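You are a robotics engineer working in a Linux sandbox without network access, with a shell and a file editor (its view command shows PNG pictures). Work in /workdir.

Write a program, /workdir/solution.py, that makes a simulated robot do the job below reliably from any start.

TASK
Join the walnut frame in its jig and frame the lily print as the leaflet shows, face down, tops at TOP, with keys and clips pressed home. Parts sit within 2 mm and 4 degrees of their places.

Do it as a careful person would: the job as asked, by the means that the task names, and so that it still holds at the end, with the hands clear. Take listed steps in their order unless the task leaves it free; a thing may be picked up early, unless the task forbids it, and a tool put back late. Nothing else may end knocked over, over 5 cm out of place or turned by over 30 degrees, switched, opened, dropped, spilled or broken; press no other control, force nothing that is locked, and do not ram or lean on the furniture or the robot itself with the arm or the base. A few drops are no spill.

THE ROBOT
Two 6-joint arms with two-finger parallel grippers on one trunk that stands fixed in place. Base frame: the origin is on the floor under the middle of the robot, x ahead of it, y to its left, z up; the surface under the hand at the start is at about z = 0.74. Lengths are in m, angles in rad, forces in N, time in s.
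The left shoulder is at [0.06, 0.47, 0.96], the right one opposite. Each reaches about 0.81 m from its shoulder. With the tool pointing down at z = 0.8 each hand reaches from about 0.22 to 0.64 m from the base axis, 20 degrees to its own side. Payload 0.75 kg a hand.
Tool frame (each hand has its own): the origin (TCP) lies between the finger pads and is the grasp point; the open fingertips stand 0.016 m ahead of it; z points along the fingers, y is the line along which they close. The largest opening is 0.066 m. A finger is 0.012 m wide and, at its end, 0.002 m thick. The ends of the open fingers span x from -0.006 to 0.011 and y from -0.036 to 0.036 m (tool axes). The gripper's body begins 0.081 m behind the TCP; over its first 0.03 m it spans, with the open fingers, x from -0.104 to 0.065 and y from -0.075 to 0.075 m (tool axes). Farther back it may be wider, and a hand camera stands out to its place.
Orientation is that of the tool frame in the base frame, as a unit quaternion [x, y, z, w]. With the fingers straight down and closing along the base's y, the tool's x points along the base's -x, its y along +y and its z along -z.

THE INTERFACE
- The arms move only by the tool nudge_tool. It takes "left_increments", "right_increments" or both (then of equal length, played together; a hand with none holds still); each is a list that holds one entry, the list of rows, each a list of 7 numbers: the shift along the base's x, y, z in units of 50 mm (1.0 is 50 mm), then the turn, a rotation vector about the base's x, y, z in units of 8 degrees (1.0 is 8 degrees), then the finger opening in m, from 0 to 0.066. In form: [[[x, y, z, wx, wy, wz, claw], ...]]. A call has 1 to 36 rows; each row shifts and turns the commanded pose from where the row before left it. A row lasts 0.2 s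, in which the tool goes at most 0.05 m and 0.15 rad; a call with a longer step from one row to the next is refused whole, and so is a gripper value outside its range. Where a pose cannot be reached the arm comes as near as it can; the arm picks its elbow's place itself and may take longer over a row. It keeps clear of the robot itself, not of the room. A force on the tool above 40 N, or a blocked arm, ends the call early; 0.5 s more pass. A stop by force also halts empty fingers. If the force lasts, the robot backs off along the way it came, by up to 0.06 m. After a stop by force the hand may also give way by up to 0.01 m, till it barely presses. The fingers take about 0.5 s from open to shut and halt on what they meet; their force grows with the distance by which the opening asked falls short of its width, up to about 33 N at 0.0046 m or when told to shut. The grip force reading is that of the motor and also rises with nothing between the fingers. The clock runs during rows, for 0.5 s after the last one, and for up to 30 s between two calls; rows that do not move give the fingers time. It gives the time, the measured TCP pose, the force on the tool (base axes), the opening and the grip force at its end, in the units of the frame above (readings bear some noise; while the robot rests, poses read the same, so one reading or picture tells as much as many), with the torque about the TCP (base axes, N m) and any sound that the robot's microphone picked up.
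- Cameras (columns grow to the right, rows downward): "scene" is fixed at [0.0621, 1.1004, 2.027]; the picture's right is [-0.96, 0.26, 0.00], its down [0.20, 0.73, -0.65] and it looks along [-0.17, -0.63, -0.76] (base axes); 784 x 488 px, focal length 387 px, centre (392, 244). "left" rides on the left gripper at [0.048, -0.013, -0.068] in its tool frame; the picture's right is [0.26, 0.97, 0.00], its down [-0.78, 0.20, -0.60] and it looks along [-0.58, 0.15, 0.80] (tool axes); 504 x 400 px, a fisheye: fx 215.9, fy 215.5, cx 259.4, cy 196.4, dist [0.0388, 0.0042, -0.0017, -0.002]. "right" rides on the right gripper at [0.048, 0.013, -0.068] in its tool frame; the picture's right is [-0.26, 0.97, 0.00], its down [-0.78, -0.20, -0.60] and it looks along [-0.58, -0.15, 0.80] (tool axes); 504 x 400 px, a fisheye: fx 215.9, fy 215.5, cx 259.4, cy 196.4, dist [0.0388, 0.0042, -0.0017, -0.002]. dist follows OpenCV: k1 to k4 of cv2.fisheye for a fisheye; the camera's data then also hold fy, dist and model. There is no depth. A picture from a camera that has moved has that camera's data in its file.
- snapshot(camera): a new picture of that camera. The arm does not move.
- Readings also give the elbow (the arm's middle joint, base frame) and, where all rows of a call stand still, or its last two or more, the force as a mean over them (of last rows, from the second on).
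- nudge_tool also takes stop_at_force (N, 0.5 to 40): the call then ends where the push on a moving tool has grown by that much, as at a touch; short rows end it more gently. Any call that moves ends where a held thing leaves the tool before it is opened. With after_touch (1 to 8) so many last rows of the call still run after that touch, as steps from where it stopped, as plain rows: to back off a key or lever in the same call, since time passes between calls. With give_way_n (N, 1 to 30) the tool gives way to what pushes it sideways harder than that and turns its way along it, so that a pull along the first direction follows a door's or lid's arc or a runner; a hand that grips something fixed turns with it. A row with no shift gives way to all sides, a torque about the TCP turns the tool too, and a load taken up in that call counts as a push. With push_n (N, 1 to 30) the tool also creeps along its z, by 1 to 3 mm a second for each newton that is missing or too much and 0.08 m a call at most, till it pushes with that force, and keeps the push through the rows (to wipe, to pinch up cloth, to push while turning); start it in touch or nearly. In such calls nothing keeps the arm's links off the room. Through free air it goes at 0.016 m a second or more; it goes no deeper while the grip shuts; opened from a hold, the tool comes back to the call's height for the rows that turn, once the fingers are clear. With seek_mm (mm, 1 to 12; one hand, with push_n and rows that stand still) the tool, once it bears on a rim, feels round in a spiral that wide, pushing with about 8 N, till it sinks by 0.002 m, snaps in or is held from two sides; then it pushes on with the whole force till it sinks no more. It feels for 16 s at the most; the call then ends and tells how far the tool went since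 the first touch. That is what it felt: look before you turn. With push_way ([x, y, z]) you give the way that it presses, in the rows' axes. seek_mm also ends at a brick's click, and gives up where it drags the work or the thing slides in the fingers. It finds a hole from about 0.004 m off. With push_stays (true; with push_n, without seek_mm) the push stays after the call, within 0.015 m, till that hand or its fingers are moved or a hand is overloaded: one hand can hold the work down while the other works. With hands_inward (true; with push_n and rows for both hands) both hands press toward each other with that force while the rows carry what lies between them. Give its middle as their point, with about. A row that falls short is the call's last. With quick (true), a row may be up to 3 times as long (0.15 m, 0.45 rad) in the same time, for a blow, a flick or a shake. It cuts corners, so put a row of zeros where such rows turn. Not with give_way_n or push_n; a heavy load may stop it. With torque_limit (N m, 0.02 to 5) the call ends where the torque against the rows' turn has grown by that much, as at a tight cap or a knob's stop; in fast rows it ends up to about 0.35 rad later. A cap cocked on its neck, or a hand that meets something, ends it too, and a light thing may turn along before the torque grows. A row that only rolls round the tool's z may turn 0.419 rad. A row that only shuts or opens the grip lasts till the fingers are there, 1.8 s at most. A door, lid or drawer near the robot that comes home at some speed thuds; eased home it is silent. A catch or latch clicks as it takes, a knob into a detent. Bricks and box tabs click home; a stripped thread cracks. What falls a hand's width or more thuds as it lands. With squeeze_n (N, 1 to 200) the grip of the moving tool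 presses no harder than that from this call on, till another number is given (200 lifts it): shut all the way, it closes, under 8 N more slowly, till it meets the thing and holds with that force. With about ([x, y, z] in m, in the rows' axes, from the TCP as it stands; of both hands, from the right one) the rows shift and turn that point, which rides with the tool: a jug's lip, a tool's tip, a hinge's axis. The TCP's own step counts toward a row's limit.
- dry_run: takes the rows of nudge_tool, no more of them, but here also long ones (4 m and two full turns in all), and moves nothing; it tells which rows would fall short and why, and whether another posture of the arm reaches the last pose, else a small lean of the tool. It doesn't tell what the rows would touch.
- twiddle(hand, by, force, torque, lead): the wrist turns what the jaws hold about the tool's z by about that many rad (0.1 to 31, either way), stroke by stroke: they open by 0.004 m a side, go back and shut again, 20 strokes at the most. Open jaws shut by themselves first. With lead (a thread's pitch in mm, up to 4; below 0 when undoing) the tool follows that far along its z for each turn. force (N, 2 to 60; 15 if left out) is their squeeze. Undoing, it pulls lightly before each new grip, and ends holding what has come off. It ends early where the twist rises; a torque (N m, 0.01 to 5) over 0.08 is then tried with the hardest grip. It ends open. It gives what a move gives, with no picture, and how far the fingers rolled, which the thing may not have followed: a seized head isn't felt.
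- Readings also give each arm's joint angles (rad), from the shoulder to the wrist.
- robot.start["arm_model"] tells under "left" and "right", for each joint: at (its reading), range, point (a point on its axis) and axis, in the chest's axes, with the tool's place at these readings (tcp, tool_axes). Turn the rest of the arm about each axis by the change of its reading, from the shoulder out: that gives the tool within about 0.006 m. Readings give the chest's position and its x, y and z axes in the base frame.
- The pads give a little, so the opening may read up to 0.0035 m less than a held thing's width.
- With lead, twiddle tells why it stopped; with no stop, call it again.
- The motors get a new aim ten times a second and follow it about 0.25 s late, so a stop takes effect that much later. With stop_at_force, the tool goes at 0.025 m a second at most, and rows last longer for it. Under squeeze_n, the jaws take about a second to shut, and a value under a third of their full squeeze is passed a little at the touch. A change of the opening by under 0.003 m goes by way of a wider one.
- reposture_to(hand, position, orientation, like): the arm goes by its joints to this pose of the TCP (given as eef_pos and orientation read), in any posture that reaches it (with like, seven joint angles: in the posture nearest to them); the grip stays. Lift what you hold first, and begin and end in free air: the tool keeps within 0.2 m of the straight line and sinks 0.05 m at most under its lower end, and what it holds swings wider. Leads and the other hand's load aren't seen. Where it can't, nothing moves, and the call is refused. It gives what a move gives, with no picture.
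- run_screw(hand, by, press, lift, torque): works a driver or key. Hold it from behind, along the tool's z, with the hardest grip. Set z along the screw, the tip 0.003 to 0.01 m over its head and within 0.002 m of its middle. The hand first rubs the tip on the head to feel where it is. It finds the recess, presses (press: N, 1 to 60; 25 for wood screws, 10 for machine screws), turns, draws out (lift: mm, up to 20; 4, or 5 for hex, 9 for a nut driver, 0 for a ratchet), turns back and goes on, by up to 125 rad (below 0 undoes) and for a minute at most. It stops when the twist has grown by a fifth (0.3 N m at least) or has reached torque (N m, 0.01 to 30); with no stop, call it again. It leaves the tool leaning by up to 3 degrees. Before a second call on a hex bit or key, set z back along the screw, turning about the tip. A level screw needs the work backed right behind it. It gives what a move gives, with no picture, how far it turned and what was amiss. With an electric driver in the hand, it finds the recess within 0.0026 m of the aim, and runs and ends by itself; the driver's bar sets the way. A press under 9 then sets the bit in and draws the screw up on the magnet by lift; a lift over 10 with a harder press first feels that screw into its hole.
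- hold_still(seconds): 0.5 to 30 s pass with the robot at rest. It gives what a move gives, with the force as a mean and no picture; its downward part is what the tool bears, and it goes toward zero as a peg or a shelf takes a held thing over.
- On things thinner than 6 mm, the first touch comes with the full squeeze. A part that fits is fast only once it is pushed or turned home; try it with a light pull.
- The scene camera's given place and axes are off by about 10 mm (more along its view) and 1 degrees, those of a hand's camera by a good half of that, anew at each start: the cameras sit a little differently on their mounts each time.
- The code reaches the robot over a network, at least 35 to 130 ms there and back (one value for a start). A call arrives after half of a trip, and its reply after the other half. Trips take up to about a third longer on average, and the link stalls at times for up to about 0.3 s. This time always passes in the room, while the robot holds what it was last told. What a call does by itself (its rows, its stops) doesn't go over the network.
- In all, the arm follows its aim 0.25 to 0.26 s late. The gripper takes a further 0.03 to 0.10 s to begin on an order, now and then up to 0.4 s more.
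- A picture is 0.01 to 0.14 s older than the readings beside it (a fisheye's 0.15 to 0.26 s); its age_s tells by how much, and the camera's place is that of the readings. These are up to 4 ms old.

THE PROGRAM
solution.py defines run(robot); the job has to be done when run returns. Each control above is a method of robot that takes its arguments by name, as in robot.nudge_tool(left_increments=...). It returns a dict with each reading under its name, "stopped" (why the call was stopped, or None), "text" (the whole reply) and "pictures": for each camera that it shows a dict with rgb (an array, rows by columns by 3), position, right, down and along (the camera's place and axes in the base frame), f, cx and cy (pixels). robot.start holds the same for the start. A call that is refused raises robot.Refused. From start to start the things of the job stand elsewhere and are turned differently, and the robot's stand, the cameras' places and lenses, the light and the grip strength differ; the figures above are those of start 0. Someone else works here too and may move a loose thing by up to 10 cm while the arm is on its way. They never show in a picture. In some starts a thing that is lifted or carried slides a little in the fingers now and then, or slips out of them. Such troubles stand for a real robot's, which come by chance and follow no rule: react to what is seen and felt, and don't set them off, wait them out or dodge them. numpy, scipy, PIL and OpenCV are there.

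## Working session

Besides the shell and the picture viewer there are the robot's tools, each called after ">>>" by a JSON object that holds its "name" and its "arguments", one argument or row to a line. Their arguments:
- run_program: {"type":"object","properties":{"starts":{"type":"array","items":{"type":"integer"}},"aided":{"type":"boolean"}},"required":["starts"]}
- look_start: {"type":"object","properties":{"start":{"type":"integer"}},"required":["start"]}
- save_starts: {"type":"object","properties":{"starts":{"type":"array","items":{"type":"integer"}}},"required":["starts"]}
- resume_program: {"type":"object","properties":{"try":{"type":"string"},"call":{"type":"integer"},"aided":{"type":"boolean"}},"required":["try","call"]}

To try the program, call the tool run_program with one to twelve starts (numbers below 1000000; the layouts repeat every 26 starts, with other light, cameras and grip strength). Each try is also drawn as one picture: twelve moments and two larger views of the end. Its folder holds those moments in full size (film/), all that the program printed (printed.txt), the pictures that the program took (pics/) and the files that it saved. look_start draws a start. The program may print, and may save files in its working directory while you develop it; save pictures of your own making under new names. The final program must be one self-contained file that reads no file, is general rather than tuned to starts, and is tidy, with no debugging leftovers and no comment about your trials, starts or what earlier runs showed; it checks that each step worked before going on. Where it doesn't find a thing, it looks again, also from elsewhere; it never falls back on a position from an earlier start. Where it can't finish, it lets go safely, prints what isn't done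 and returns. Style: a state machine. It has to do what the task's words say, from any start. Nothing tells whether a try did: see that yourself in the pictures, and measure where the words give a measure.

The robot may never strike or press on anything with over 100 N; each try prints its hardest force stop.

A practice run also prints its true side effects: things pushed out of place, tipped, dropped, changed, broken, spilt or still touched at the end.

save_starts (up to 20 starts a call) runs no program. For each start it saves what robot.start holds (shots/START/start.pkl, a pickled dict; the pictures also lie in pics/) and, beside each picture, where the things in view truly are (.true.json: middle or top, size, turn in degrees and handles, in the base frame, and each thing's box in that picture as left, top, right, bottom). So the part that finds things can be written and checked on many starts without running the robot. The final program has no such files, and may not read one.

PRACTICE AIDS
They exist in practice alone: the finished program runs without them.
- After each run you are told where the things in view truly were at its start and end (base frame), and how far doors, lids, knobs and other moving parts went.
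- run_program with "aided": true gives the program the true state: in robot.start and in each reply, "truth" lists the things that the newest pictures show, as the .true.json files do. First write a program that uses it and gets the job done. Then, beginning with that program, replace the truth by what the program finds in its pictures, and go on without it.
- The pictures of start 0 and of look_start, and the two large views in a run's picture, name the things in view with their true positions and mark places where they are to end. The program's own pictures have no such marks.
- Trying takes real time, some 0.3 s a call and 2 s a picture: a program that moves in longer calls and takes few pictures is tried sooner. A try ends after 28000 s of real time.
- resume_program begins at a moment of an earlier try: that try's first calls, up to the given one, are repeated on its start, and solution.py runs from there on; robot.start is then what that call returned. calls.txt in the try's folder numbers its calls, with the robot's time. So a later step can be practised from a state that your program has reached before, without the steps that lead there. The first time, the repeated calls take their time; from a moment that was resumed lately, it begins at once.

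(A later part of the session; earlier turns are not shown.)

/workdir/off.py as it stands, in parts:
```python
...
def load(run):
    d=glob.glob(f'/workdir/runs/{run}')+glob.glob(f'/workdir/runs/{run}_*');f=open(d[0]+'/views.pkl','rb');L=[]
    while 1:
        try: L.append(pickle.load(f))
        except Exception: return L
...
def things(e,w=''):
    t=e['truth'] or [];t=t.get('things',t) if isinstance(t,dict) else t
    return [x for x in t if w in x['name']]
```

View /workdir/v/a.png

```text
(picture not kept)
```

```bash
cd /workdir; cat src/g_bench.py
```

```text
# --------------------------------------------------------------- the bench

def around(shape, T):
    return [Body(shape, flat(0, 0, 0, -90 * quarter) @ T) for quarter in range(4)]


# Where the parts belong, in the jig's frame. Key n joins rails n and n + 1; clip n sits in rail n.
RAIL_SEATS = around(RAIL, flat(-90.5 * MM, 0, 16 * MM, -90))
KEY_SEATS = around(KEY, flat(-91.5 * MM, 91.5 * MM, 32 * MM, 45))
SHEET_SEATS = [Body(shape, pose(Z * height * MM)) for shape, height in ((PANE, 32), (PRINT, 34.5), (BACK, 37.8))]
CLIP_SEATS = around(CLIP, flat(-94 * MM, 0, 40 * MM))
RACKED = [(seat.shape, pose((slot * MM, 0, 90.5 * MM), turn(Y, 90))) for seat, slot in zip(SHEET_SEATS, SLOTS)]

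TRUNK = Shape([block(-200, 175, -650, 650, 600, 885), block(-60, 40, -50, 50, 885, 1500),
               block(-60, 170, 380, 560, 885, 1000), block(-60, 170, -560, -380, 885, 1000)], 60)
UNEXPLORED = Shape([block(200, 900, -700, 700, 0, 185)], 60)
LEAFLET_ZONE = Shape([block(225, 600, -270, 270, 0, 280)], 40)
WALL = Shape([block(-300, 600, -900, -605, 0, 800)], 60)
FLOOR = Shape([block(-900, 0, -900, 900, -740, -739)], 900)

# Viewpoints as distance, lean, swing and roll.
CLOSE_UPS = [(0.115, 35, -25), (0.115, 35, 55), (0.115, 18, 15), (0.13, 10, 0, 90), (0.13, 10, 0, -90)]
RAIL_VIEWS = [(0.2, 20, -20, 20), (0.19, 15, 30, 40), (0.22, 25, -50, 10), (0.24, 10, 0, -30)]

Target = namedtuple("Target", "pose seat local cost")    # local: the pose relative to where the part then ends up


class Bench:
    """What is known about the things on the bench, and the looking that keeps it up to date."""

    def __init__(self, robot):
        self.arms = self.left, self.right = [Arm(robot, hand) for hand in HANDS]
        self.first_views = {arm: [View(robot.start["pictures"][arm.hand]["rgb"], arm)] for arm in self.arms}
        self.fixtures = [Body(TRUNK, pose())]
        self.unexplored = [Body(UNEXPLORED, pose(Z * TABLE))]
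        self.jig = self.home = self.edge = None
        self.boards, self.loose, self.fitted, self.sockets = {}, [], {}, {}
        self.lost, self.decoys = [], []    # where parts went missing, and where sightings came to nothing
        self.loads, self.fitters = dict.fromkeys(self.arms), {}
        self.sidestep = np.zeros(2)        # degrees by which viewpoints lean and swing away from the usual ones

    def frame(self, but=()):
        """The parts that are fitted so far."""
        return [Body(seat.shape, self.jig.pose @ at) for seat, at in self.fitted.items() if seat not in but]

    def things(self, but=None):
        jig = [self.jig, *self.frame()] if self.jig else []
        return [body for body in jig + [*self.boards.values(), *self.loose, *self.fixtures, *self.unexplored]
                if body is not but]

    def other(self, arm):
        return self.left if arm is self.right else self.right

    def grounded(self, part):
        """The part, set onto what it lies on if it was measured a little above or within that."""
        room = min([apply(part.pose, part.shape.vertices)[:, 2].min() - TABLE]
                   + [separation(*part, *body, 4 * MM) for body in self.things(part)])
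        return Body(part.shape, shifted(part.pose, -room * Z if abs(room) < 3.5 * MM else 0 * Z))

    def check_hold(self, arm):
        if self.loads[arm] and arm.width < 0.3 * MM:
            self.loads[arm] = None
            self.lost.append(arm.tool[:3, 3])
            raise Setback("a part has slipped out of the fingers")

    def note_fitted(self, seat, arm):
        self.fitted[seat], self.fitters[seat], self.loads[arm] = inv(self.jig.pose) @ self.place_of(seat), arm, None

    def seat_holding(self, part):
        """The seat in whose hole a key or clip stands, if there is one."""
        for seat in KEY_SEATS + CLIP_SEATS:
            off = inv(self.place_of(seat)) @ part.pose
            if seat.shape is part.shape and norm(off[:3, 3] * (1, 1, 1.4)) < 7 * MM and abs(off[2, 2]) > 0.97:
                return seat
        return None

    def askew(self, part, seat):
        return part.shape is CLIP and abs(heading(inv(self.place_of(seat)) @ part.pose)) > 3.3

    def nearer_arm(self, point):
        return self.left if point[1] > self.home[1, 3] + 0.12 else self.right

    # Getting about

    def travel(self, arm, T):
        self.check_hold(arm)
        other = self.other(arm)
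        path = route(arm, T, self.things() + hand_at(other.tool, other.width, self.loads[other]), self.loads[arm])
        if path is not None:
            arm.follow(path, 0.15 if self.loads[arm] else 0.22)
        return path is not None

    def park(self, arm):
        T = pose((0.3, 0.44 * arm.side, TABLE + 0.27), DOWN)
        if not self.loads[arm] and gap(arm.tool, T)[0] > 0.06 and not self.travel(arm, T):
            raise Setback("the %s arm finds no way back" % arm.hand)

    def go(self, arm, T):
        self.park(self.other(arm))
        arm.reset_aim()
        if not self.travel(arm, T):
            raise Setback("the %s arm finds no way" % arm.hand)

    def view(self, arm, target, distance, lean, swing=0, roll=0, but=None):
        """A picture of a point from about the wished viewpoint; None if the hand finds no place there."""
        self.park(self.other(arm))
        obstacles = self.things()
        if not any(self.loads.values()):
            lean, swing = self.sidestep + (lean, swing)
        screens = [body for body in self.things(but) if body.shape in (PRINT, BACK) and norm(body.middle - target) > 0.1]
        options = sorted(product((0, 1, 2, 4), (0, 1, -1, 2, -2, 3), (0, -1, 1, -2, 2)), key=norm)
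        poses = (viewpoint(arm, target, distance + 0.015 * farther, lean + 8 * steeper, swing + 12 * aside, roll)
                 for farther, steeper, aside in options)

        def suits(T):
            eye = apply(T, arm.mount[:3, 3])
            return (arm.strain(T) < 1.3 and clearance(T, arm.opening, obstacles, self.loads[arm]) > 0.012
                    and forearm_room(arm, arm.joints_for(T), obstacles) > 0
                    and not (but and any(shape.hides(apply(inv(at), eye), apply(inv(at), [target])) for shape, at in screens)))

        return arm.look() if any(self.travel(arm, T) for T in islice(filter(suits, poses), 3)) else None

    def views(self, arm, target, wishes, but=None, enough=3):
        views = list(islice(filter(None, (self.view(arm, target, *wish, but=but) for wish in wishes)), enough))
        if not views:
            raise Setback("the %s hand cannot get a look" % arm.hand)
        return views

    # Getting to know the place

    def calibrate(self, arm):
        """Finds the jig, and uses it as a gauge for the arm and its camera."""
        self.park(arm)
        self.first_views[arm].append(arm.look())
        middle = self.jig.pose[:3, 3] if self.jig else np.array([0.5, 0, TABLE])
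        calibration, glimpses, views = None, [], []
        for swing, roll in ((0, -35), (0, 35), (20, 0), (-20, -70)):
            view = self.views(arm, middle, [(0.4, 25, swing * arm.side, roll * arm.side)])[0]
            calibration = calibration or Calibration(arm, self.first_views[arm] + [view])
            view.locate()
            fit = find_jig(view, middle)
            if fit.score > (0.42 if any(gap(fit.pose, T)[0] < 0.025 for T in glimpses) else 0.55):
                break
            glimpses.append(fit.pose)
        else:
            raise Setback("the jig is not to be seen")
        calibration.add(view, fit, None)
        calibration.solve()
        jig = calibration.places[0]
        self.unexplored = [Body(Shape([block(-250, 250, -600, 150, 0, 55), block(-50, 250, 190, 600, 0, 185)], 60), jig),
                           Body(LEAFLET_ZONE, jig)]
        for wish in ((0.3, 35, 35, 80), (0.22, 30, 0, 110), (0.2, 55), (0.18, 30), (0.22, 30, 0, -110),
                     (0.3, 35, -35, -80), (0.36, 35)):
            view = self.view(arm, jig[:3, 3], *wish)
            if view:
                fit = max((refit(JIG, T, [view], spread(20, 20, 5, 5), good=0.6)
                           for T in (jig, align_slab(view, JIG, jig))), key=lambda fit: fit.score)
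                if fit.score > 0.5:
                    calibration.add(view, fit, 0)
                    calibration.solve()
                    jig = calibration.places[0]
                    views.append(view)
        if len(views) < 4:
            raise Setback("the jig was not seen well enough")
        for view in views:
            view.locate()
        jig = top_side(views, jig)
        if self.jig:
            arm.base = self.jig.pose @ inv(jig) @ arm.base
        else:
            self.jig, self.home, self.edge = Body(JIG, jig), jig, bench_edge(views, jig)
            self.fixtures += [Body(zone, pose(jig[:3, 3])) for zone in (LEAFLET_ZONE, WALL)]

    def off_limits(self):
        return [self.jig, Body(FLOOR, pose(X * (self.edge + 0.005))), *self.fixtures]

    def survey_right(self):
        x, y = self.home[:2, 3]
        views = [self.view(self.right, np.array([x, y - aside, TABLE]), *wish) for aside, *wish in
                 ((0.24, 0.36, 15, -20), (0.43, 0.36, 15), (0.44, 0.28, 10, 0, 90), (0.24, 0.28, 15, 0, 100))]
        views = [view for view in views if view]
        tray = find_board(TRAY, views, np.array([x, y - 0.3]), self.off_limits())
        if tray.score > 0.45:
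            self.boards[TRAY] = Body(TRAY, tray.pose)
        return views

    def survey_left(self):
        x, y = self.home[:2, 3]
        views = [self.view(self.left, np.array([x + ahead, y + aside, TABLE]), *wish) for ahead, aside, *wish in
                 ((0.04, 0.31, 0.34, 15, 0, 90), (-0.12, 0.22, 0.3, 10, 20), (-0.12, 0.4, 0.3, 10, 10),
                  (-0.1, 0.31, 0.24, 35, 20), (0.04, 0.31, 0.34, 15, 0, -90))]
        views = [view for view in views if view]
        racked = [sheet for sheet, seat in zip(RACKED, SHEET_SEATS) if seat not in self.fitted]
        board = find_board(BOARD, views, np.array([x, y + 0.3]), self.off_limits(), racked[-2:])
        if board.score < 0.4:
            raise Setback("the sheet board is not to be seen")
        self.boards[BOARD] = Body(BOARD, board.pose)
        self.loose = [body for body in self.loose if body.shape not in SHEETS]
        self.loose += [Body(shape, board.pose @ at) for shape, at in racked]
        return views

    def survey_spot(self, point):
        return self.views(self.nearer_arm(point), np.r_[point[:2], TABLE],
                          [(0.3, 15, -30, 20), (0.3, 15, 30, 60), (0.26, 35, 10)])

    def note_parts(self, shape, views):
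        """Adds the parts of one kind that the views show: as loose ones, or as fitted ones that are yet to be checked."""
        if shape is RAIL:
            middle = np.mean([view.on_level(view.lens.centre - (0, 90), TABLE) for view in views], axis=0)
            found = find_rails(views, middle, self.off_limits()[1:] + self.frame())
        else:
            x, y = self.home[:2, 3]
            spots = find_spots(shape, views, lambda p: self.edge < p[0] < x + 0.22 and abs(p[1] - y) < 0.6)
            found = [Body(shape, pose(spot - shape.middle)) for spot in spots]
            for seat, spot in product(KEY_SEATS if shape is KEY else CLIP_SEATS, spots):
                if seat in self.sockets and norm(apply(self.place_of(seat), Z * shape.high[2]) - spot) < 0.014:
                    self.note_fitted(seat, views[0].arm)
        known = [body for body in self.frame() + self.loose if body.shape is shape]
        found = [body for body in found if all(norm(body.middle - other.middle) > 0.015 for other in known)]
        found.sort(key=lambda body: sum(norm(body.middle - decoy) < 0.02 for decoy in self.decoys))
        self.loose += found[:max(4 - len(known), 0)]

    # Looking closely

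    def study(self, arm, part):
        """Measures a loose part's pose with the camera of the arm that is to take it."""
        if part.shape is RAIL:
            views = self.views(arm, part.middle, RAIL_VIEWS, part, 3 if self.sidestep.any() else 2)
            fit = fit_rail(part.pose, views)
            found = fit.score > 0.45
        elif part.shape in SHEETS:
            return self.track_sheets(self.views(arm, self.boards[BOARD].middle, [(0.3, 20, 0, 60)]))
        else:
            views = self.views(arm, part.middle, CLOSE_UPS, part)
            fit = found = find_small_part(part.shape, views, part.middle)
            if fit and separation(*part, *self.boards[BOARD], 0.02) < 0.02:
                self.track_board(views, spread(5, 1, 0.1, 1.5), 0.42, [Body(part.shape, fit.pose)], rings(4))
        if not found:
            self.forget(part)
            raise Setback("a part is not where it was")
        part.pose = fit.pose

    def forget(self, part):
        self.loose.remove(part)
        self.decoys.append(part.middle)
        self.lost.append(part.middle)

    def track_board(self, views, freedom, least, hiders, nudges):
        """Measures the sheet board's pose and tells whether that worked; the sheets in its slots go with it."""
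        board, sheets = self.boards[BOARD], [body for body in self.loose if body.shape in SHEETS]
        fit = refit(BOARD, levelled(board.pose, TABLE), views, freedom,
                    hiders + [body for body in sheets if body.shape is not PANE], nudges=nudges)
        if fit.score > least:
            for body in sheets + [board]:
                body.pose = fit.pose @ inv(board.pose) @ body.pose
        return fit.score > least

    def track_sheets(self, views):
        if not self.track_board(views, spread(10, 1, 0.1, 3), 0.3, [], rings(5, 10)):
            self.loose = [body for body in self.loose if body.shape not in SHEETS]
            raise Setback("the sheet board is not where it was")

    def hiders(self, view):
        load = self.loads[view.arm]
        return [Body(load.shape, view.tool @ load.pose)] if load and load.shape is not PANE else []

    def track_socket(self, view, seat):
        """Measures where the hole for a key or clip is."""
        fit = refit(SOCKETS[seat.shape], self.jig.pose @ seat.pose, [view], spread(3, 1e-3, 1e-3, 0.2), self.hiders(view),
                    good=0.6, nudges=rings(2.5))
        self.sockets[seat] = inv(self.jig.pose) @ fit.pose if fit.score > 0.3 else seat.pose

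    def track_jig(self, views, least=0.3):
        """Measures the jig's pose as it is seen from these views; once the rails are in, by the frame."""
        hiders = [body for view in views for body in self.hiders(view)]
        if RAIL_SEATS[-1] in self.fitted:
            shape, hiders = FRAME, hiders + [self.jig, *self.frame(RAIL_SEATS + KEY_SEATS + SHEET_SEATS[:1])]
        else:
            shape, hiders = JIG, hiders + self.frame()
        for good in (0.5, 0):    # only a good fit is believed away from where the jig was
            fit = refit(shape, levelled(self.jig.pose, TABLE), views, spread(10, 0.1, 1e-3, 4), hiders, good)
            if fit.score > good:
                break
        if fit.score < least:
            raise Setback("the jig is not where it was")
        self.jig.pose = fit.pose

    def find_jig_again(self):
        """Looks for the jig from above, in case it has been moved."""
        views = self.views(self.right, self.jig.middle, [(0.3, 25, 0, 35)])
        try:
            self.track_jig(views, 0.5)
        except Setback:
            fit = find_jig(views[0], self.jig.middle)
            turns = [levelled(fit.pose, TABLE) @ flat(0, 0, 0, degrees) for degrees in (0, 90, 180, 270)]
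            if fit.score > 0.3:
                self.jig.pose = min(turns, key=lambda T: gap(T, self.jig.pose)[1])
            self.track_jig(views)

    def check_rail(self, arm, seat):
        """Tells whether a rail lies flat in its place, as seen from near or else from above the whole jig."""
        jig = self.jig.pose
        for target, wish in ((self.place_of(seat)[:3, 3], (0.2, 25)), (self.jig.middle, (0.26, 25, 0, 35))):
            views, self.jig.pose = self.views(arm, target, [wish]), jig
            with suppress(Setback):
                self.track_jig(views)
            place = self.place_of(seat)
            fit = Fit(RAIL, place, views, spread(3, 1e-3, 1e-3, 1), (4, 3, 2, 1.5, 1.5), [self.jig, *self.frame([seat])], RAIL.tint)
            if fit.score > 0.42 and gap(fit.pose, place)[0] < 4 * MM:
                return True
        return False

    def check_key(self, arm, seat):
        """Tells whether a key stands or lies in its socket."""
        view = self.views(arm, self.place_of(seat)[:3, 3], [(0.13, 25)])[0]
        self.track_jig([view])
        return max(view.overlap(stub, self.place_of(seat) @ pose((x, y, 0))) for stub in KEY_STUBS
                   for x, y in [(0, 0)] + arc(0, 0, 1.5 * MM, range(0, 360, 60))) > 0.7

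    def check_clip(self, arm, seat):
        """Tells whether a clip stands in its hole with its tongue straight inward."""
        clip = Body(CLIP, self.place_of(seat))
        views = self.views(arm, clip.middle, CLOSE_UPS, clip)
        self.track_jig(views)
        fit = find_small_part(CLIP, views, clip.middle)
        clip = fit and Body(CLIP, fit.pose)
        return clip and self.seat_holding(clip) is seat and not self.askew(clip, seat)

    def track_load(self, arm, view):
        """Measures how a part sits in the fingers, in which it may have slid and turned."""
        self.check_hold(arm)
        load, axes = self.loads[arm], view.tool[:3, :3]
        shape, guess = load.shape, view.tool @ load.pose

        def fits(slides, pitch, mm, degrees, reaches):
            return [Fit(shape, nudged(guess, np.r_[axes @ (x, 0, z) * MM, by * axes[:, 1]]), [view],
                        np.r_[np.multiply(mm, MM), np.radians(degrees)], reaches, tint=shape.tint, axes=view.tool)
                    for x, z in slides for by in (0, -pitch, pitch)]

        def small_fit():
            best = max(fits(product((0, -4, 4), (0, 3.5)), 0.3, (1.5, 0.15, 0.5), (0.2, 2, 0.2), (5, 4, 3, 2, 1.5)),
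                       key=lambda fit: view.overlap(shape, fit.pose) + 0.3 * fit.score - np.dot(gap(fit.pose, guess), (20, 0.002)))
            best.score = view.overlap(shape, best.pose)
            return best

        if shape is RAIL:
            fit = max(fits(((0, 0), (0, 4), (-4, 0), (4, 2), (0, 9), (-8, 2), (8, 2)), 0.15, (2, 0.3, 1), (0.05, 6, 1),
                           (7, 5, 4, 3, 2, 1.5, 1.5)), key=lambda fit: fit.score - 8 * gap(fit.pose, guess)[0])
        else:
            fit = despite_glare(small_fit, shape, [view], apply(guess, shape.middle), 0.78)
        if fit.score < (0.3 if shape is RAIL else 0.4):
            raise Setback("a part is not in the fingers as it should be")
        load.pose = inv(view.tool) @ fit.pose

    def watch_sheet(self, arm, empty):
        """Measures how a sheet sits in the fingers, by what it has changed in the other hand's picture."""
        view, load = empty.arm.look(), self.loads[arm]
        view.compare(empty)
        guess = arm.tool @ load.pose
        slides = [difference(shifted(turned_about(guess, arm.tool[:3, 3], turn(guess[:3, 2], degrees)), down * guess[:3, 0]), guess)
                  for down in (0, 0.008) for degrees in (4, -4, 0, 8, -8, 13, -13)]
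        fit = refit(load.shape, guess, [view], spread(10, 4, 3, 8), good=0.66, nudges=slides, axes=guess)
        if fit.score < 0.45:
            raise Setback("a sheet is not in the fingers as it should be")
        load.pose = inv(arm.tool) @ fit.pose

    def place_of(self, seat):
        return self.jig.pose @ self.sockets.get(seat, seat.pose)
```

```bash
cd /workdir; cat src/f_find.py; for d in runs/03[0-6]_start*; do grep -B12 "held thing left" $d/log.txt | grep -E "PLAN|held thing" | awk -v d=$d '/PLAN/{p=$5} /held/{print d,$1,p}' ; done
```

```text
# ---------------------------------------------------------- finding things

def rings(*radii):
    """Level shifts to all sides, by these radii in mm."""
    return [(x, y, 0, 0, 0, 0) for radius in radii for x, y in arc(0, 0, radius * MM, range(0, 360, 60 if radius < 8 else 45))]


def refit(shape, guess, views, freedom, hiders=(), good=0.5, nudges=rings(5, 10), **options):
    """A fit that is begun anew from beside the guess for as long as it is not good."""
    best = None
    for by in np.vstack([np.zeros(6), nudges]):
        fit = Fit(shape, nudged(guess, by), views, freedom, (7, 5, 4, 3, 2, 1.5, 1.5), hiders, shape.tint, **options)
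        best = fit if best is None or fit.score > best.score + 0.02 else best
        if best.score > good:
            break
    return best


def patches(view, tint, level, least=25):
    """The patches of a tint that cover some mm2 at a height, as (place, mask)."""
    mask = (view.tint(tint) * view.clear > 0.5).astype(np.uint8)
    cores = cv2.morphologyEx(mask, cv2.MORPH_OPEN, np.ones((3, 3), np.uint8))
    count, labels = cv2.connectedComponents(grown(cores, 2).astype(np.uint8))
    found = []
    for label in range(1, count):
        patch = (labels == label) & (mask > 0)
        place = view.on_level(view.lens.grid[patch].mean(axis=0), level)
        area = patch.sum() * (norm(place - view.camera[:3, 3]) / view.lens.focal[0] / MM) ** 2
        if least < area < 2000:
            found.append((place, patch))
    return found


def crossing(eyes, rays, guess):
    """The point nearest to some rays; the guess settles what they leave open."""
    across = [np.eye(3) - np.outer(ray, ray) for ray in rays] + [0.003 * np.eye(3)]
    return np.linalg.solve(sum(across), sum(A @ point for A, point in zip(across, [*eyes, guess])))


def all_turns(directions=160, rolls=24):
    heights = (np.arange(directions) + 0.5) / directions * 2 - 1
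    return Rotation.from_euler("ZYZ", [(2.39996 * n, np.arccos(height), (roll + n * 0.38) * 2 * np.pi / rolls)
                                       for n, height in enumerate(heights) for roll in range(rolls)]).as_matrix()


TURNS = all_turns()


def likeness(shape, turns, view, patch, middle, cell=1.5 * MM, size=32):
    """How well the shape's silhouette, in each of some orientations, matches a patch."""
    sight = tool_axes(middle - view.camera[:3, 3], view.camera[:3, 1])[:, :2]
    centre = view.camera[:3, 3] + view.rays(view.lens.grid[patch].mean(axis=0)) * norm(middle - view.camera[:3, 3])
    steps = (np.arange(size) + 0.5 - size / 2) * cell
    grid = np.stack(np.meshgrid(steps, steps, indexing="ij"), axis=-1).reshape(-1, 2)
    seen = sample(patch.astype(np.float32), view.pixels(centre + grid @ sight.T))
    spots = shape.surface.astype(np.float32) @ (turns.transpose(0, 2, 1) @ sight / cell).astype(np.float32)
    spots -= spots.mean(axis=1, keepdims=True)
    for _ in range(2):
        cells = np.clip(spots + size / 2, 0, size - 1).astype(np.int16)
        drawn = np.zeros((len(turns), size * size), np.float32)
        np.put_along_axis(drawn, cells[..., 0] * size + cells[..., 1], 1, axis=1)
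        area = drawn.sum(axis=1)
        spots -= (drawn @ grid / cell / area[:, None])[:, None].astype(np.float32)
    shared = drawn @ seen
    return shared / (area + seen.sum() - shared)


def despite_glare(find, shape, views, point, good):
    """What a search for a shiny part at a point finds; unless that is good, it is tried again with the part's glare."""
    fit = find()
    if shape is RAIL or (fit and fit.score > good):
        return fit
    for view in views:
        view.allow_glare(shape.tint, point)
    return max(filter(None, (fit, find())), key=lambda fit: fit.score, default=None)


def find_small_part(shape, views, near):
    """The fit of a key or clip that lies in any orientation near a point; None if there is none."""
    fit = despite_glare(lambda: match_patches(shape, views, near), shape, views, near, 0.62)
    return fit if fit and fit.score > 0.35 else None


def match_patches(shape, views, near):
    """The best fit of a small part to the patches of its tint near a point."""
    sights = []
    for view in views:
        off = [(angle(place - view.camera[:3, 3], near - view.camera[:3, 3]), patch)
               for place, patch in patches(view, shape.tint, near[2])]
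        degrees, patch = min(off, key=lambda pair: pair[0], default=(90, None))
        if np.radians(degrees) * norm(near - view.camera[:3, 3]) < 0.02:
            sights.append((view, patch))
    if len(sights) < min(2, len(views)):
        return None
    views = [view for view, _ in sights]
    middle = crossing([view.camera[:3, 3] for view in views],
                      [view.rays(view.lens.grid[patch].mean(axis=0)) for view, patch in sights], near)
    merits = np.concatenate([sum(likeness(shape, turns, view, patch, middle) for view, patch in sights)
                             for turns in np.array_split(TURNS, 16)])
    fits = []
    for _ in range(12):
        R = TURNS[merits.argmax()]
        merits[np.einsum("nij,ij->n", TURNS, R) > 1 + 2 * np.cos(np.radians(30))] = 0
        fit = Fit(shape, pose(middle - R @ shape.surface.mean(axis=0), R), views, spread(4, 4, 15, 15),
                  (4, 4, 3, 2, 2, 1.5, 1.5), tint=shape.tint)
        fit.likeness = np.mean([likeness(shape, fit.pose[None, :3, :3], view, patch, middle) for view, patch in sights])
        fits.append(fit)
    return max(fits, key=lambda fit: fit.score + fit.likeness)


def fit_rail(guess, views):
    """A rail's fit; it may lie either way round, lean to either side, or have been tipped over."""
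    def sunk(T):
        return max(TABLE - apply(T, RAIL.vertices)[:, 2].min(), 0)

    def merit(fit):
        return fit.score + 0.12 * fit.pose[2, 2] - 15 * max(sunk(fit.pose) - 6 * MM, 0)

    def rolled(T, spin, roll):
        face_down = tool_axes(T[:3, 0], np.cross(Z, T[:3, 0])) @ turn(Y, -90)
        return pose(apply(T, RAIL.middle), face_down @ turn(Z, spin) @ turn(X, roll)) @ pose(-RAIL.middle)

    found, guesses = [], [guess]
    for rolls in ((0, -18, 18), (-90, 90, 180), (0, -18, 18)):
        fits = [Fit(RAIL, shifted(T, sunk(T) * Z), views, spread(10, 10, 10, 5), (6, 4, 3, 2), tint=RAIL.tint, slack=MM)
                for T in starmap(rolled, product(guesses, (0, 180), rolls))]
        found += [Fit(RAIL, fit.pose, views, spread(10, 10, 10, 5), (3, 2, 1.5, 1.5), tint=RAIL.tint, slack=MM)
                  for fit in sorted(fits, key=merit)[-3:]]
        best = max(found, key=merit)
        guesses = [guess, max(found, key=lambda fit: fit.score).pose]
        if best.score < 0.3 or (merit(best) > 0.72 and best.pose[2, 2] > 0.8):
            break
    return best


def find_rails(views, middle, taken):
    """The rails that lie on the bench around a point, apart from where the taken bodies are."""
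    chart = Chart([*middle[:2], TABLE + 0.024], 0.42, 0.004)
    walnut = np.maximum(chart.lay(views, RAIL.tint), 0) * ~chart.under(taken, 0.02)

    def pattern(x, y):
        out = np.maximum(np.abs(x) - 0.095, np.abs(y) - 0.017)
        inside, around = out <= 0, np.abs(out - 0.009) < 0.005
        return inside / inside.sum() - 0.6 * around / around.sum()

    fits = [fit_rail(T @ pose(-RAIL.middle), views)
            for merit, T in chart.search(walnut, pattern, 0.115, np.arange(-90, 90, 3), 7, (0.12, 0.028)) if merit > 0.15]
    rails = []
    for fit in sorted(fits, key=lambda fit: -fit.score * fit.support):
        rail = Body(RAIL, fit.pose)
        if fit.score > 0.45 and all(RAIL.distance(apply(inv(other.pose), [rail.middle]), 0.02) > 8 * MM
                                    for other in rails + taken if other.shape is RAIL):
            rails.append(rail)
    return rails


def find_jig(view, middle):
    """The jig's fit in one view; the camera's colour cast is taken from it."""
    chart = Chart([*middle[:2], TABLE + 0.016], 0.5, 0.007)
    around = chart.points[25:-25, 25:-25].reshape(-1, 3)
    view.set_cast(np.median(sample(view.logs, view.pixels(around[view.sees(around)])), axis=0) + (0.125, 0, 0))
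    fits = []
    for _, T in chart.search(chart.lay([view], "wood"), rim_pattern(0.27, 0.27, 0.03, 0.02), 0.23,
                             np.arange(-45, 45, 5), 3, 0.08):
        T = shifted(T, -0.016 * Z)
        view.set_cast(view.colour(JIG, T))
        fits.append(refit(JIG, align_slab(view, JIG, T), [view], spread(20, 20, 5, 5), good=0.62,
                          nudges=rings(7, 14, 22)))
    fit = max(fits, key=lambda fit: fit.score * min(fit.count / 300, 1) - 0.4 * norm(fit.pose[:3, 3] - middle))
    view.set_cast(view.colour(JIG, fit.pose))
    return fit


def top_side(views, jig):
    """The jig's pose turned so that its -x side is the one with the red word TOP."""
    label = np.array(list(product(np.arange(-130, -112), np.arange(-25, 26), [17.4]))) * MM

    def redness(T):
        points = apply(T, label)
        logs = np.vstack([sample(view.logs, view.pixels(points[view.sees(points, [(JIG, T)])])) for view in views])
        return np.percentile(logs @ (1, -1.7, 0.7), 80)

    return max((jig @ flat(0, 0, 0, degrees) for degrees in (0, 90, 180, 270)), key=redness)


def bench_edge(views, jig):
    """The x at which the bench ends: that of the sharpest straight line between the jig and the robot."""
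    xs, ys = jig[0, 3] + np.arange(-0.32, -0.16, 0.002), jig[1, 3] + np.arange(-0.2, 0.15, 0.004)
    points, sharpness = np.stack(np.meshgrid(xs, ys, [TABLE], indexing="ij"), axis=-1)[:, :, 0], 0
    for view in views:
        logs, seen = (sample(image, view.pixels(points)) for image in (view.logs, view.clear))
        change = np.linalg.norm(logs[4:] - logs[:-4], axis=2) * (seen[4:] * seen[:-4] > 0.99)
        sharpness += ramp(change, 0.1, 0.4).sum(axis=1)
    return xs[sharpness.argmax() + 2]


def find_board(shape, views, middle, taken, hiders=()):
    """The fit of a pale board around a point; hiders are given in the board's frame."""
    chart = Chart([*middle[:2], TABLE + 0.011], 0.42, 0.007)
    wood = np.where(chart.under(taken), -0.5, chart.lay(views, "wood"))
    found = chart.search(wood, rim_pattern(*(shape.high - shape.low)[:2], 0.03, 0.02), 0.23, np.arange(-45, 45, 5), 2, 0.03)
    return max((refit(shape, T, views, spread(20, 5, 2, 5), [(other, T @ at) for other, at in hiders])
                for T in (shifted(T, -0.011 * Z) for _, T in found)), key=lambda fit: fit.score)


def find_spots(shape, views, allowed):
    """Rough places of the keys or clips that the views show, the surest first."""
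    level = TABLE + 0.02
    sights = [(view, place) for view in views for place, _ in patches(view, shape.tint, level, 50) if allowed(place)]
    eyes = np.array([view.camera[:3, 3] for view, _ in sights]).reshape(-1, 3)
    rays = unit(np.array([place for _, place in sights]).reshape(-1, 3) - eyes)
    unused, spots = np.ones(len(sights), bool), []
    points = np.array([eye + ray * (TABLE + height - eye[2]) / ray[2]
                       for eye, ray in zip(eyes, rays) for height in np.arange(0.005, 0.055, 0.005)])
    while unused.any():
        misses = np.linalg.norm(np.cross(points[:, None] - eyes, rays), axis=2)
        votes = np.maximum(1 - (misses / 0.012) ** 2, 0) * unused
        best = votes.sum(axis=1).argmax()
        agreeing = votes[best] > 0
        if agreeing.sum() >= 2:
            spots.append(crossing(eyes[agreeing], rays[agreeing], points[best]))
        unused &= ~agreeing
    return spots
runs/031_start20 1402 BACK
runs/033_start10 325 RAIL
runs/033_start17 238 RAIL
runs/036_start38 335 RAIL
```

```bash
cd /workdir; sed -n '/^TINTS/,/^class Chart/p' src/c_vision.py; sed -n '/^class Chart/,/^def fit_mount/p' src/c_vision.py
```

```text
TINTS = {
    "wood": lambda red, yellow, light: ramp(red, -0.17, -0.08),
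    "walnut": lambda red, yellow, light: (ramp(red - 0.7 * yellow - 0.05 * light, 0.07, 0.15) * ramp(red, -0.12, -0.02)
                                          * ramp(red - yellow, 0.55, 0.4) * ramp(light, -2.2, -1.7)),
    "glare": lambda red, yellow, light: ramp(red, -0.04, -0.09) * ramp(light, 0.02, 0.07),
    "dark": lambda red, yellow, light: ramp(light, -0.5, -2.5),
    "red": lambda red, yellow, light: ramp(red - 0.8 * yellow, 0.3, 0.48) * ramp(light, -2.2, -1.7),
    "brass": lambda red, yellow, light: (ramp(yellow - 1.3 * red, 0.1, 0.3) * ramp(yellow, 0, 0.15)
                                         * ramp(red, -0.25, -0.15) * ramp(light, -2.0, -1.4)),
}


class Fit:
    """A shape's pose, refined on the edges in some views.

    spread holds how far the pose may stray from the guess along and about the axes of a frame;
    slack is how far the cameras may be off from one another."""

    def __init__(self, shape, guess, views, spread, reaches, hiders=(), tint=None, axes=None, slack=0.7 * MM):
        self.pose = guess
        axes = np.kron(np.eye(2), np.eye(3) if axes is None else axes[:3, :3])
        prior = np.eye(6 + 3 * len(views)) / (slack if len(views) > 1 else 1e-7) ** 2
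        prior[:6, :6] = axes @ np.diag(1 / np.square(spread)) @ axes.T
        drifts = np.zeros((len(views), 3))
        for reach in reaches:
            parts = [self.measure(shape, view, drift, reach, hiders, tint) for view, drift in zip(views, drifts)]
            offsets, weights = (np.concatenate([part[k] for part in parts]) for k in (1, 2))
            J = np.hstack([np.vstack([part[0] for part in parts]), block_diag(*[part[0][:, :3] for part in parts])])
            strayed = np.r_[difference(self.pose, guess), drifts.ravel()]
            step = np.zeros(len(prior))
            for scale in (0.7, 0.4, 0.3):
                weighted = J.T * 2 * weights / (1 + ((offsets - J @ step) / (scale * reach)) ** 2)
                step = np.linalg.solve(weighted @ J + prior, weighted @ offsets - prior @ strayed)
            self.pose, drifts = nudged(self.pose, step[:6]), drifts + step[6:].reshape(-1, 3)
        self.covariance = np.linalg.inv(weighted @ J + prior)[:6, :6]
        self.count = len(offsets)
        self.support = float(np.sum(np.minimum(2 * weights, 1) * np.exp(-((offsets - J @ step) / 0.7) ** 2)))
        self.score = self.support / (self.count + 5)

    def measure(self, shape, view, drift, reach, hiders, tint):
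        T = shifted(self.pose, drift)
        index, pixels, normals, outline = view.edge_points(shape, T, hiders)

        def tinted(line, _):
            inside, outside = (sample(view.tint(tint), line + side * normals[:, None]) for side in (-1.5, 1.5))
            return 0.05 + 0.25 * inside + np.maximum(inside - outside, 0) * outline[:, None]

        offsets, strength = find_edges(view.image, pixels, normals, reach, tinted if tint else None)
        points = apply(T, shape.points[index])
        slopes = view.slopes(points, normals)
        weights = np.minimum(strength / 8, 1)
        return np.hstack([slopes, np.cross(points - T[:3, 3], slopes)]), offsets, weights


def spread(across, up, tilt, spin):
    """Standard deviations for a fit: across and along z in mm, about the other axes and about z in degrees."""
    return np.r_[across * MM, across * MM, up * MM, np.radians([tilt, tilt, spin])]


class Chart:
class Chart:
    """A grid on a level plane, onto which views are laid."""

    def __init__(self, middle, half, cell):
        self.cell = cell
        steps = np.arange(-round(half / cell), round(half / cell) + 1) * cell
        self.points = np.stack(np.meshgrid(steps, steps, [0.0], indexing="ij"), axis=-1)[:, :, 0] + middle

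    def lay(self, views, tint):
        """From -1 where the views agree that a cell lacks the tint, to 1 where they agree that it has it."""
        total, weight = 0, 0.2
        for view in views:
            pixels = view.pixels(self.points)
            seen = sample(view.clear, pixels)
            total, weight = total + (2 * sample(view.tint(tint), pixels) - 1) * seen, weight + seen
        return total / weight

    def under(self, bodies, margin=0):
        """The cells that lie within the bodies' bounds."""
        covered = np.zeros(self.points.shape[:2], bool)
        for shape, T in bodies:
            local = apply(inv(T), self.points)[..., :2]
            covered |= ((local > shape.low[:2] - margin) & (local < shape.high[:2] + margin)).all(axis=-1)
        return covered

    def search(self, values, pattern, half, headings, count, apart):
        """The best places for a pattern, a function of its own x and y, as (merit, pose)."""
        steps = np.arange(-round(half / self.cell), round(half / self.cell) + 1) * self.cell
        x, y = np.meshgrid(steps, steps, indexing="ij")
        merits = np.array([cv2.filter2D(values.astype(np.float32), -1,
                                        pattern(x * np.cos(a) + y * np.sin(a), y * np.cos(a) - x * np.sin(a)),
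                                        borderType=cv2.BORDER_CONSTANT) for a in np.radians(headings)])
        best, found = merits.max(axis=0), []
        for _ in range(count):
            cell = np.unravel_index(best.argmax(), best.shape)
            T = flat(*self.points[cell], headings[merits[:, cell[0], cell[1]].argmax()])
            found.append((float(best[cell]), T))
            best[(np.abs(apply(inv(T), self.points)[..., :2]) < apart).all(axis=-1)] = -np.inf
        return found


def rim_pattern(length, width, inner, outer):
    """Favours a band inside a rectangle's edge over a band around it."""
    def pattern(x, y):
        out = np.maximum(np.abs(x) - length / 2, np.abs(y) - width / 2)
        inside, around = (out <= 0) & (out > -inner), (out > 0) & (out < outer)
        return inside / inside.sum() - around / around.sum()
    return pattern


def align_slab(view, shape, guess):
    """Draws a wooden slab's outline onto the border between wood and bench."""
    corners = shape.corners[0]
    half, top = corners.max(axis=0)[:2], corners[:, 2].max()
    side = np.linspace(-1, 1, 25)
    ring = np.vstack([np.c_[side, side * 0 + s][:, ::order] for s in (-1, 1) for order in (1, -1)])
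    wood = (2 * view.tint("wood") - 1) * view.clear
    scale, eye = np.r_[[0.01] * 3, [0.05] * 3], view.camera[:3, 3]

    def placed(x):
        return shifted(turned_about(guess, eye, rot(x[3:] * scale[3:])), x[:3] * scale[:3])

    x = np.zeros(6)
    for sigma, band in ((6, 0.011), (3, 0.006), (1.5, 0.003)):
        soft = blur(wood, sigma)
        rings = np.array([np.c_[ring * (half + out), np.full(len(ring), z)]
                          for out, z in ((-band, top), (band, top), (band, 0))])

        def misses(x):
            inside, above, below = sample(soft, view.pixels(apply(placed(x), rings)))
            return np.r_[np.sqrt(2.2 - inside + np.minimum(above, below)), 0.8 * x]

        for _ in range(8):
            here = misses(x)
            J = np.stack([(misses(x + step) - misses(x - step)) / (0.08 * sigma) for step in 0.04 * sigma * np.eye(6)], 1)
            step = -np.linalg.solve(J.T @ J, J.T @ here)
            x = min((x + share * step for share in (0, 0.15, 0.4, 1)), key=lambda x: norm(misses(x)))
    return placed(x)


FINGER_EDGES = np.array([[(-1.25, -0.18, 16.45), (-27.32, 7.05, -55)],
                         [(-1.25, -0.18, 16.45), (8.45, -0.18, 16.45)],
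                         [(8.45, 1.82, 16.45), (18.54, 24.61, -35)]]) * MM


def fit_mount(views, stated):
```

```bash
cd /workdir; awk '/PLAN PANE/{f=1} /PLAN PRINT/{f=0} f' runs/036_start31/log.txt | cut -c1-150 | awk '/touch/{printf "%s ",$5; next} {print}'; python3 - <<'E'
from off import *
L=load('036_start31')
last=None
for i,e in enumerate(L):
    if 750<e['t']<1700:
        p=things(e,'pane');j=things(e,'jig')
        if p: print(i,round(e['t']),e['hand'],[(x['centre'],x['yaw'],x['tilt'],x['foot_top_z']) for x in p],[(x['centre'][:2],x['yaw']) for x in j])
E
for d in runs/03[3-6]_start*; do echo $d $(awk '/PLAN PANE/{f=1} /CHECKPOINT 11/{f=0} f' $d/log.txt | awk '/touch/{n++} /CHECKPOINT/{printf "%d ",n; n=0}'); done | awk '{printf "%s:%s,%s,%s  ",substr($1,6),$2,$3,$4}'
```

```text
 982 c570 v116 PLAN PANE (550.1 252.3 828.5 y81.8 t90.0) left cost 1.89 w 2/34 lean 10>36 seat 8 0.2s
 985 c573 v117   f120 track_board BOARD 0.7 255 [-0.7 0.3 -2.4|0.0 0.0 0.1]
 995 c580 v117   grip 1.4
1003 c585 v119   f121 track_jig FRAME 0.73 748 [-0.5 -0.3 0.1|-0.0 -0.0 0.1]
1008 c588 v120   f122 watch_sheet PANE 0.65 262 [-2.0 -2.3 0.0|0.0 0.3 0.0]
1011 c590 v121   f123 watch_sheet PANE 0.64 228 [0.9 -4.2 0.1|0.1 0.1 0.1]
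9.13 1.64 8.97 2.11 2.6 8.85 1.54 8.97 1.59 3.23 8.58 1.75 8.67 1.9 3.21 9.16 1.84 9.06 1.8 3.21 8.76 1.95 8.78 2.12 3.41 8.75 1.97 8.75 2.11 2.9 8.95 1.95 8.98 2.32 3.32 8.95 1.74 8.76 1.8 3.43 1332 c804 v121 SETBACK a sheet does not sink into the frame ['bed_sheet', 'secure', 'secure']
8.78 1.76 8.86 1.91 3.31 8.63 1.44 8.66 1.72 3.09 8.87 1.55 8.68 1.8 3.18 8.84 1.66 8.77 1.81 3.2 8.74 2.16 9.06 1.8 3.18 8.75 1.64 8.96 1.9 3.2 8.86 2.07 8.59 1.81 3.23 8.56 2.18 9.28 1.8 3.1 1632 c1016 v121 SETBACK a sheet does not sink into the frame ['bed_sheet', 'secure', 'secure']
8.86 1.55 8.59 1.7 3.22 8.58 1.46 8.77 2.31 3.23 8.6 1.65 8.98 1.92 3.5 8.57 1.77 9.19 2.02 3.23 1.13 0.56 1800 c1135 v121 CHECKPOINT 9 1135
1808 c1138 v122   f124 track_board BOARD 0.79 273 [0.6 0.1 -2.4|0.0 -0.0 -0.0]
98 754 right [([0.547, 0.249, 0.831], -90.0, 91, [0.751, 0.91])] [([0.451, -0.065], -92.0)]
99 759 right [([0.547, 0.249, 0.831], -90.0, 91, [0.751, 0.91])] [([0.451, -0.065], -92.0)]
100 762 right [([0.547, 0.249, 0.831], -90.0, 91, [0.751, 0.91])] [([0.451, -0.065], -92.0)]
101 769 right [([0.547, 0.249, 0.831], -90.0, 91, [0.751, 0.91])] [([0.451, -0.065], -92.0)]
102 786 right [([0.547, 0.249, 0.831], -90.0, 91, [0.751, 0.91])] [([0.451, -0.065], -92.0)]
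103 806 right [([0.547, 0.249, 0.831], -90.0, 91, [0.751, 0.91])] [([0.451, -0.065], -92.0)]
104 828 left [([0.547, 0.249, 0.831], -90.0, 91, [0.751, 0.91])] [([0.451, -0.065], -92.0)]
105 834 left [([0.547, 0.249, 0.831], -90.0, 91, [0.751, 0.91])] [([0.451, -0.065], -92.0)]
106 837 left [([0.547, 0.249, 0.831], -90.0, 91, [0.751, 0.91])] [([0.451, -0.065], -92.0)]
107 846 left [([0.547, 0.249, 0.831], -90.0, 91, [0.751, 0.91])] [([0.451, -0.065], -92.0)]
108 861 left [([0.547, 0.249, 0.831], -90.0, 91, [0.751, 0.91])] [([0.451, -0.065], -92.0)]
109 879 right [([0.547, 0.249, 0.831], -90.0, 91, [0.751, 0.91])] [([0.451, -0.065], -92.0)]
110 883 right [([0.547, 0.249, 0.831], -90.0, 91, [0.751, 0.91])] [([0.451, -0.065], -92.0)]
111 886 right [([0.547, 0.249, 0.831], -90.0, 91, [0.751, 0.91])] [([0.451, -0.065], -92.0)]
112 891 right [([0.547, 0.249, 0.831], -90.0, 91, [0.751, 0.91])] [([0.451, -0.065], -92.0)]
113 903 right [([0.547, 0.249, 0.831], -90.0, 91, [0.751, 0.91])] [([0.451, -0.065], -92.0)]
114 934 right [([0.547, 0.249, 0.831], -90.0, 91, [0.751, 0.91])] [([0.451, -0.065], -92.0)]
115 960 right [([0.547, 0.249, 0.831], -90.0, 91, [0.751, 0.91])] [([0.451, -0.065], -92.0)]
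116 982 left [([0.547, 0.249, 0.831], -90.0, 91, [0.751, 0.91])] [([0.451, -0.065], -92.0)]
117 985 left [([0.547, 0.249, 0.831], -90.0, 91, [0.751, 0.91])] [([0.451, -0.065], -92.0)]
118 1002 right [([0.547, 0.251, 0.873], -90.0, 90, [0.793, 0.952])] [([0.451, -0.065], -92.0)]
119 1003 right [([0.546, 0.251, 0.873], -90.0, 90, [0.793, 0.952])] [([0.451, -0.065], -92.0)]
120 1008 right [([0.476, -0.06, 0.88], -92.0, 55, [0.809, 0.951])] [([0.451, -0.065], -92.0)]
121 1011 right [([0.48, -0.06, 0.857], -91.0, 55, [0.786, 0.928])] [([0.451, -0.065], -92.0)]
033_start10:2,2,  033_start14:2,2,  033_start15:2,2,  033_start17:2,2,  033_start19:2,2,  033_start22:2,2,  033_start25:2,2,  033_start4:2,2,  033_start5:2,2,  033_start7:2,2,  033_start8:2,2,  033_start9:2,2,  034_start19:,,  035_start27:,,  035_start28:2,2,  035_start32:,,  035_start33:2,2,  035_start37:2,2,  035_start42:2,2,  035_start44:2,2,  035_start45:2,2,  035_start46:2,2,  035_start47:2,2,  035_start49:2,2,  035_start50:2,2,  036_start26:2,2,  036_start27:2,2,  036_start29:2,2,  036_start31:102,2,  036_start38:,,  036_start39:2,2,  036_start40:2,2,  036_start43:2,2,  036_start48:2,2,  036_start51:2,2,  036_start58:2,2,2  036_start59:2,2,  
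```

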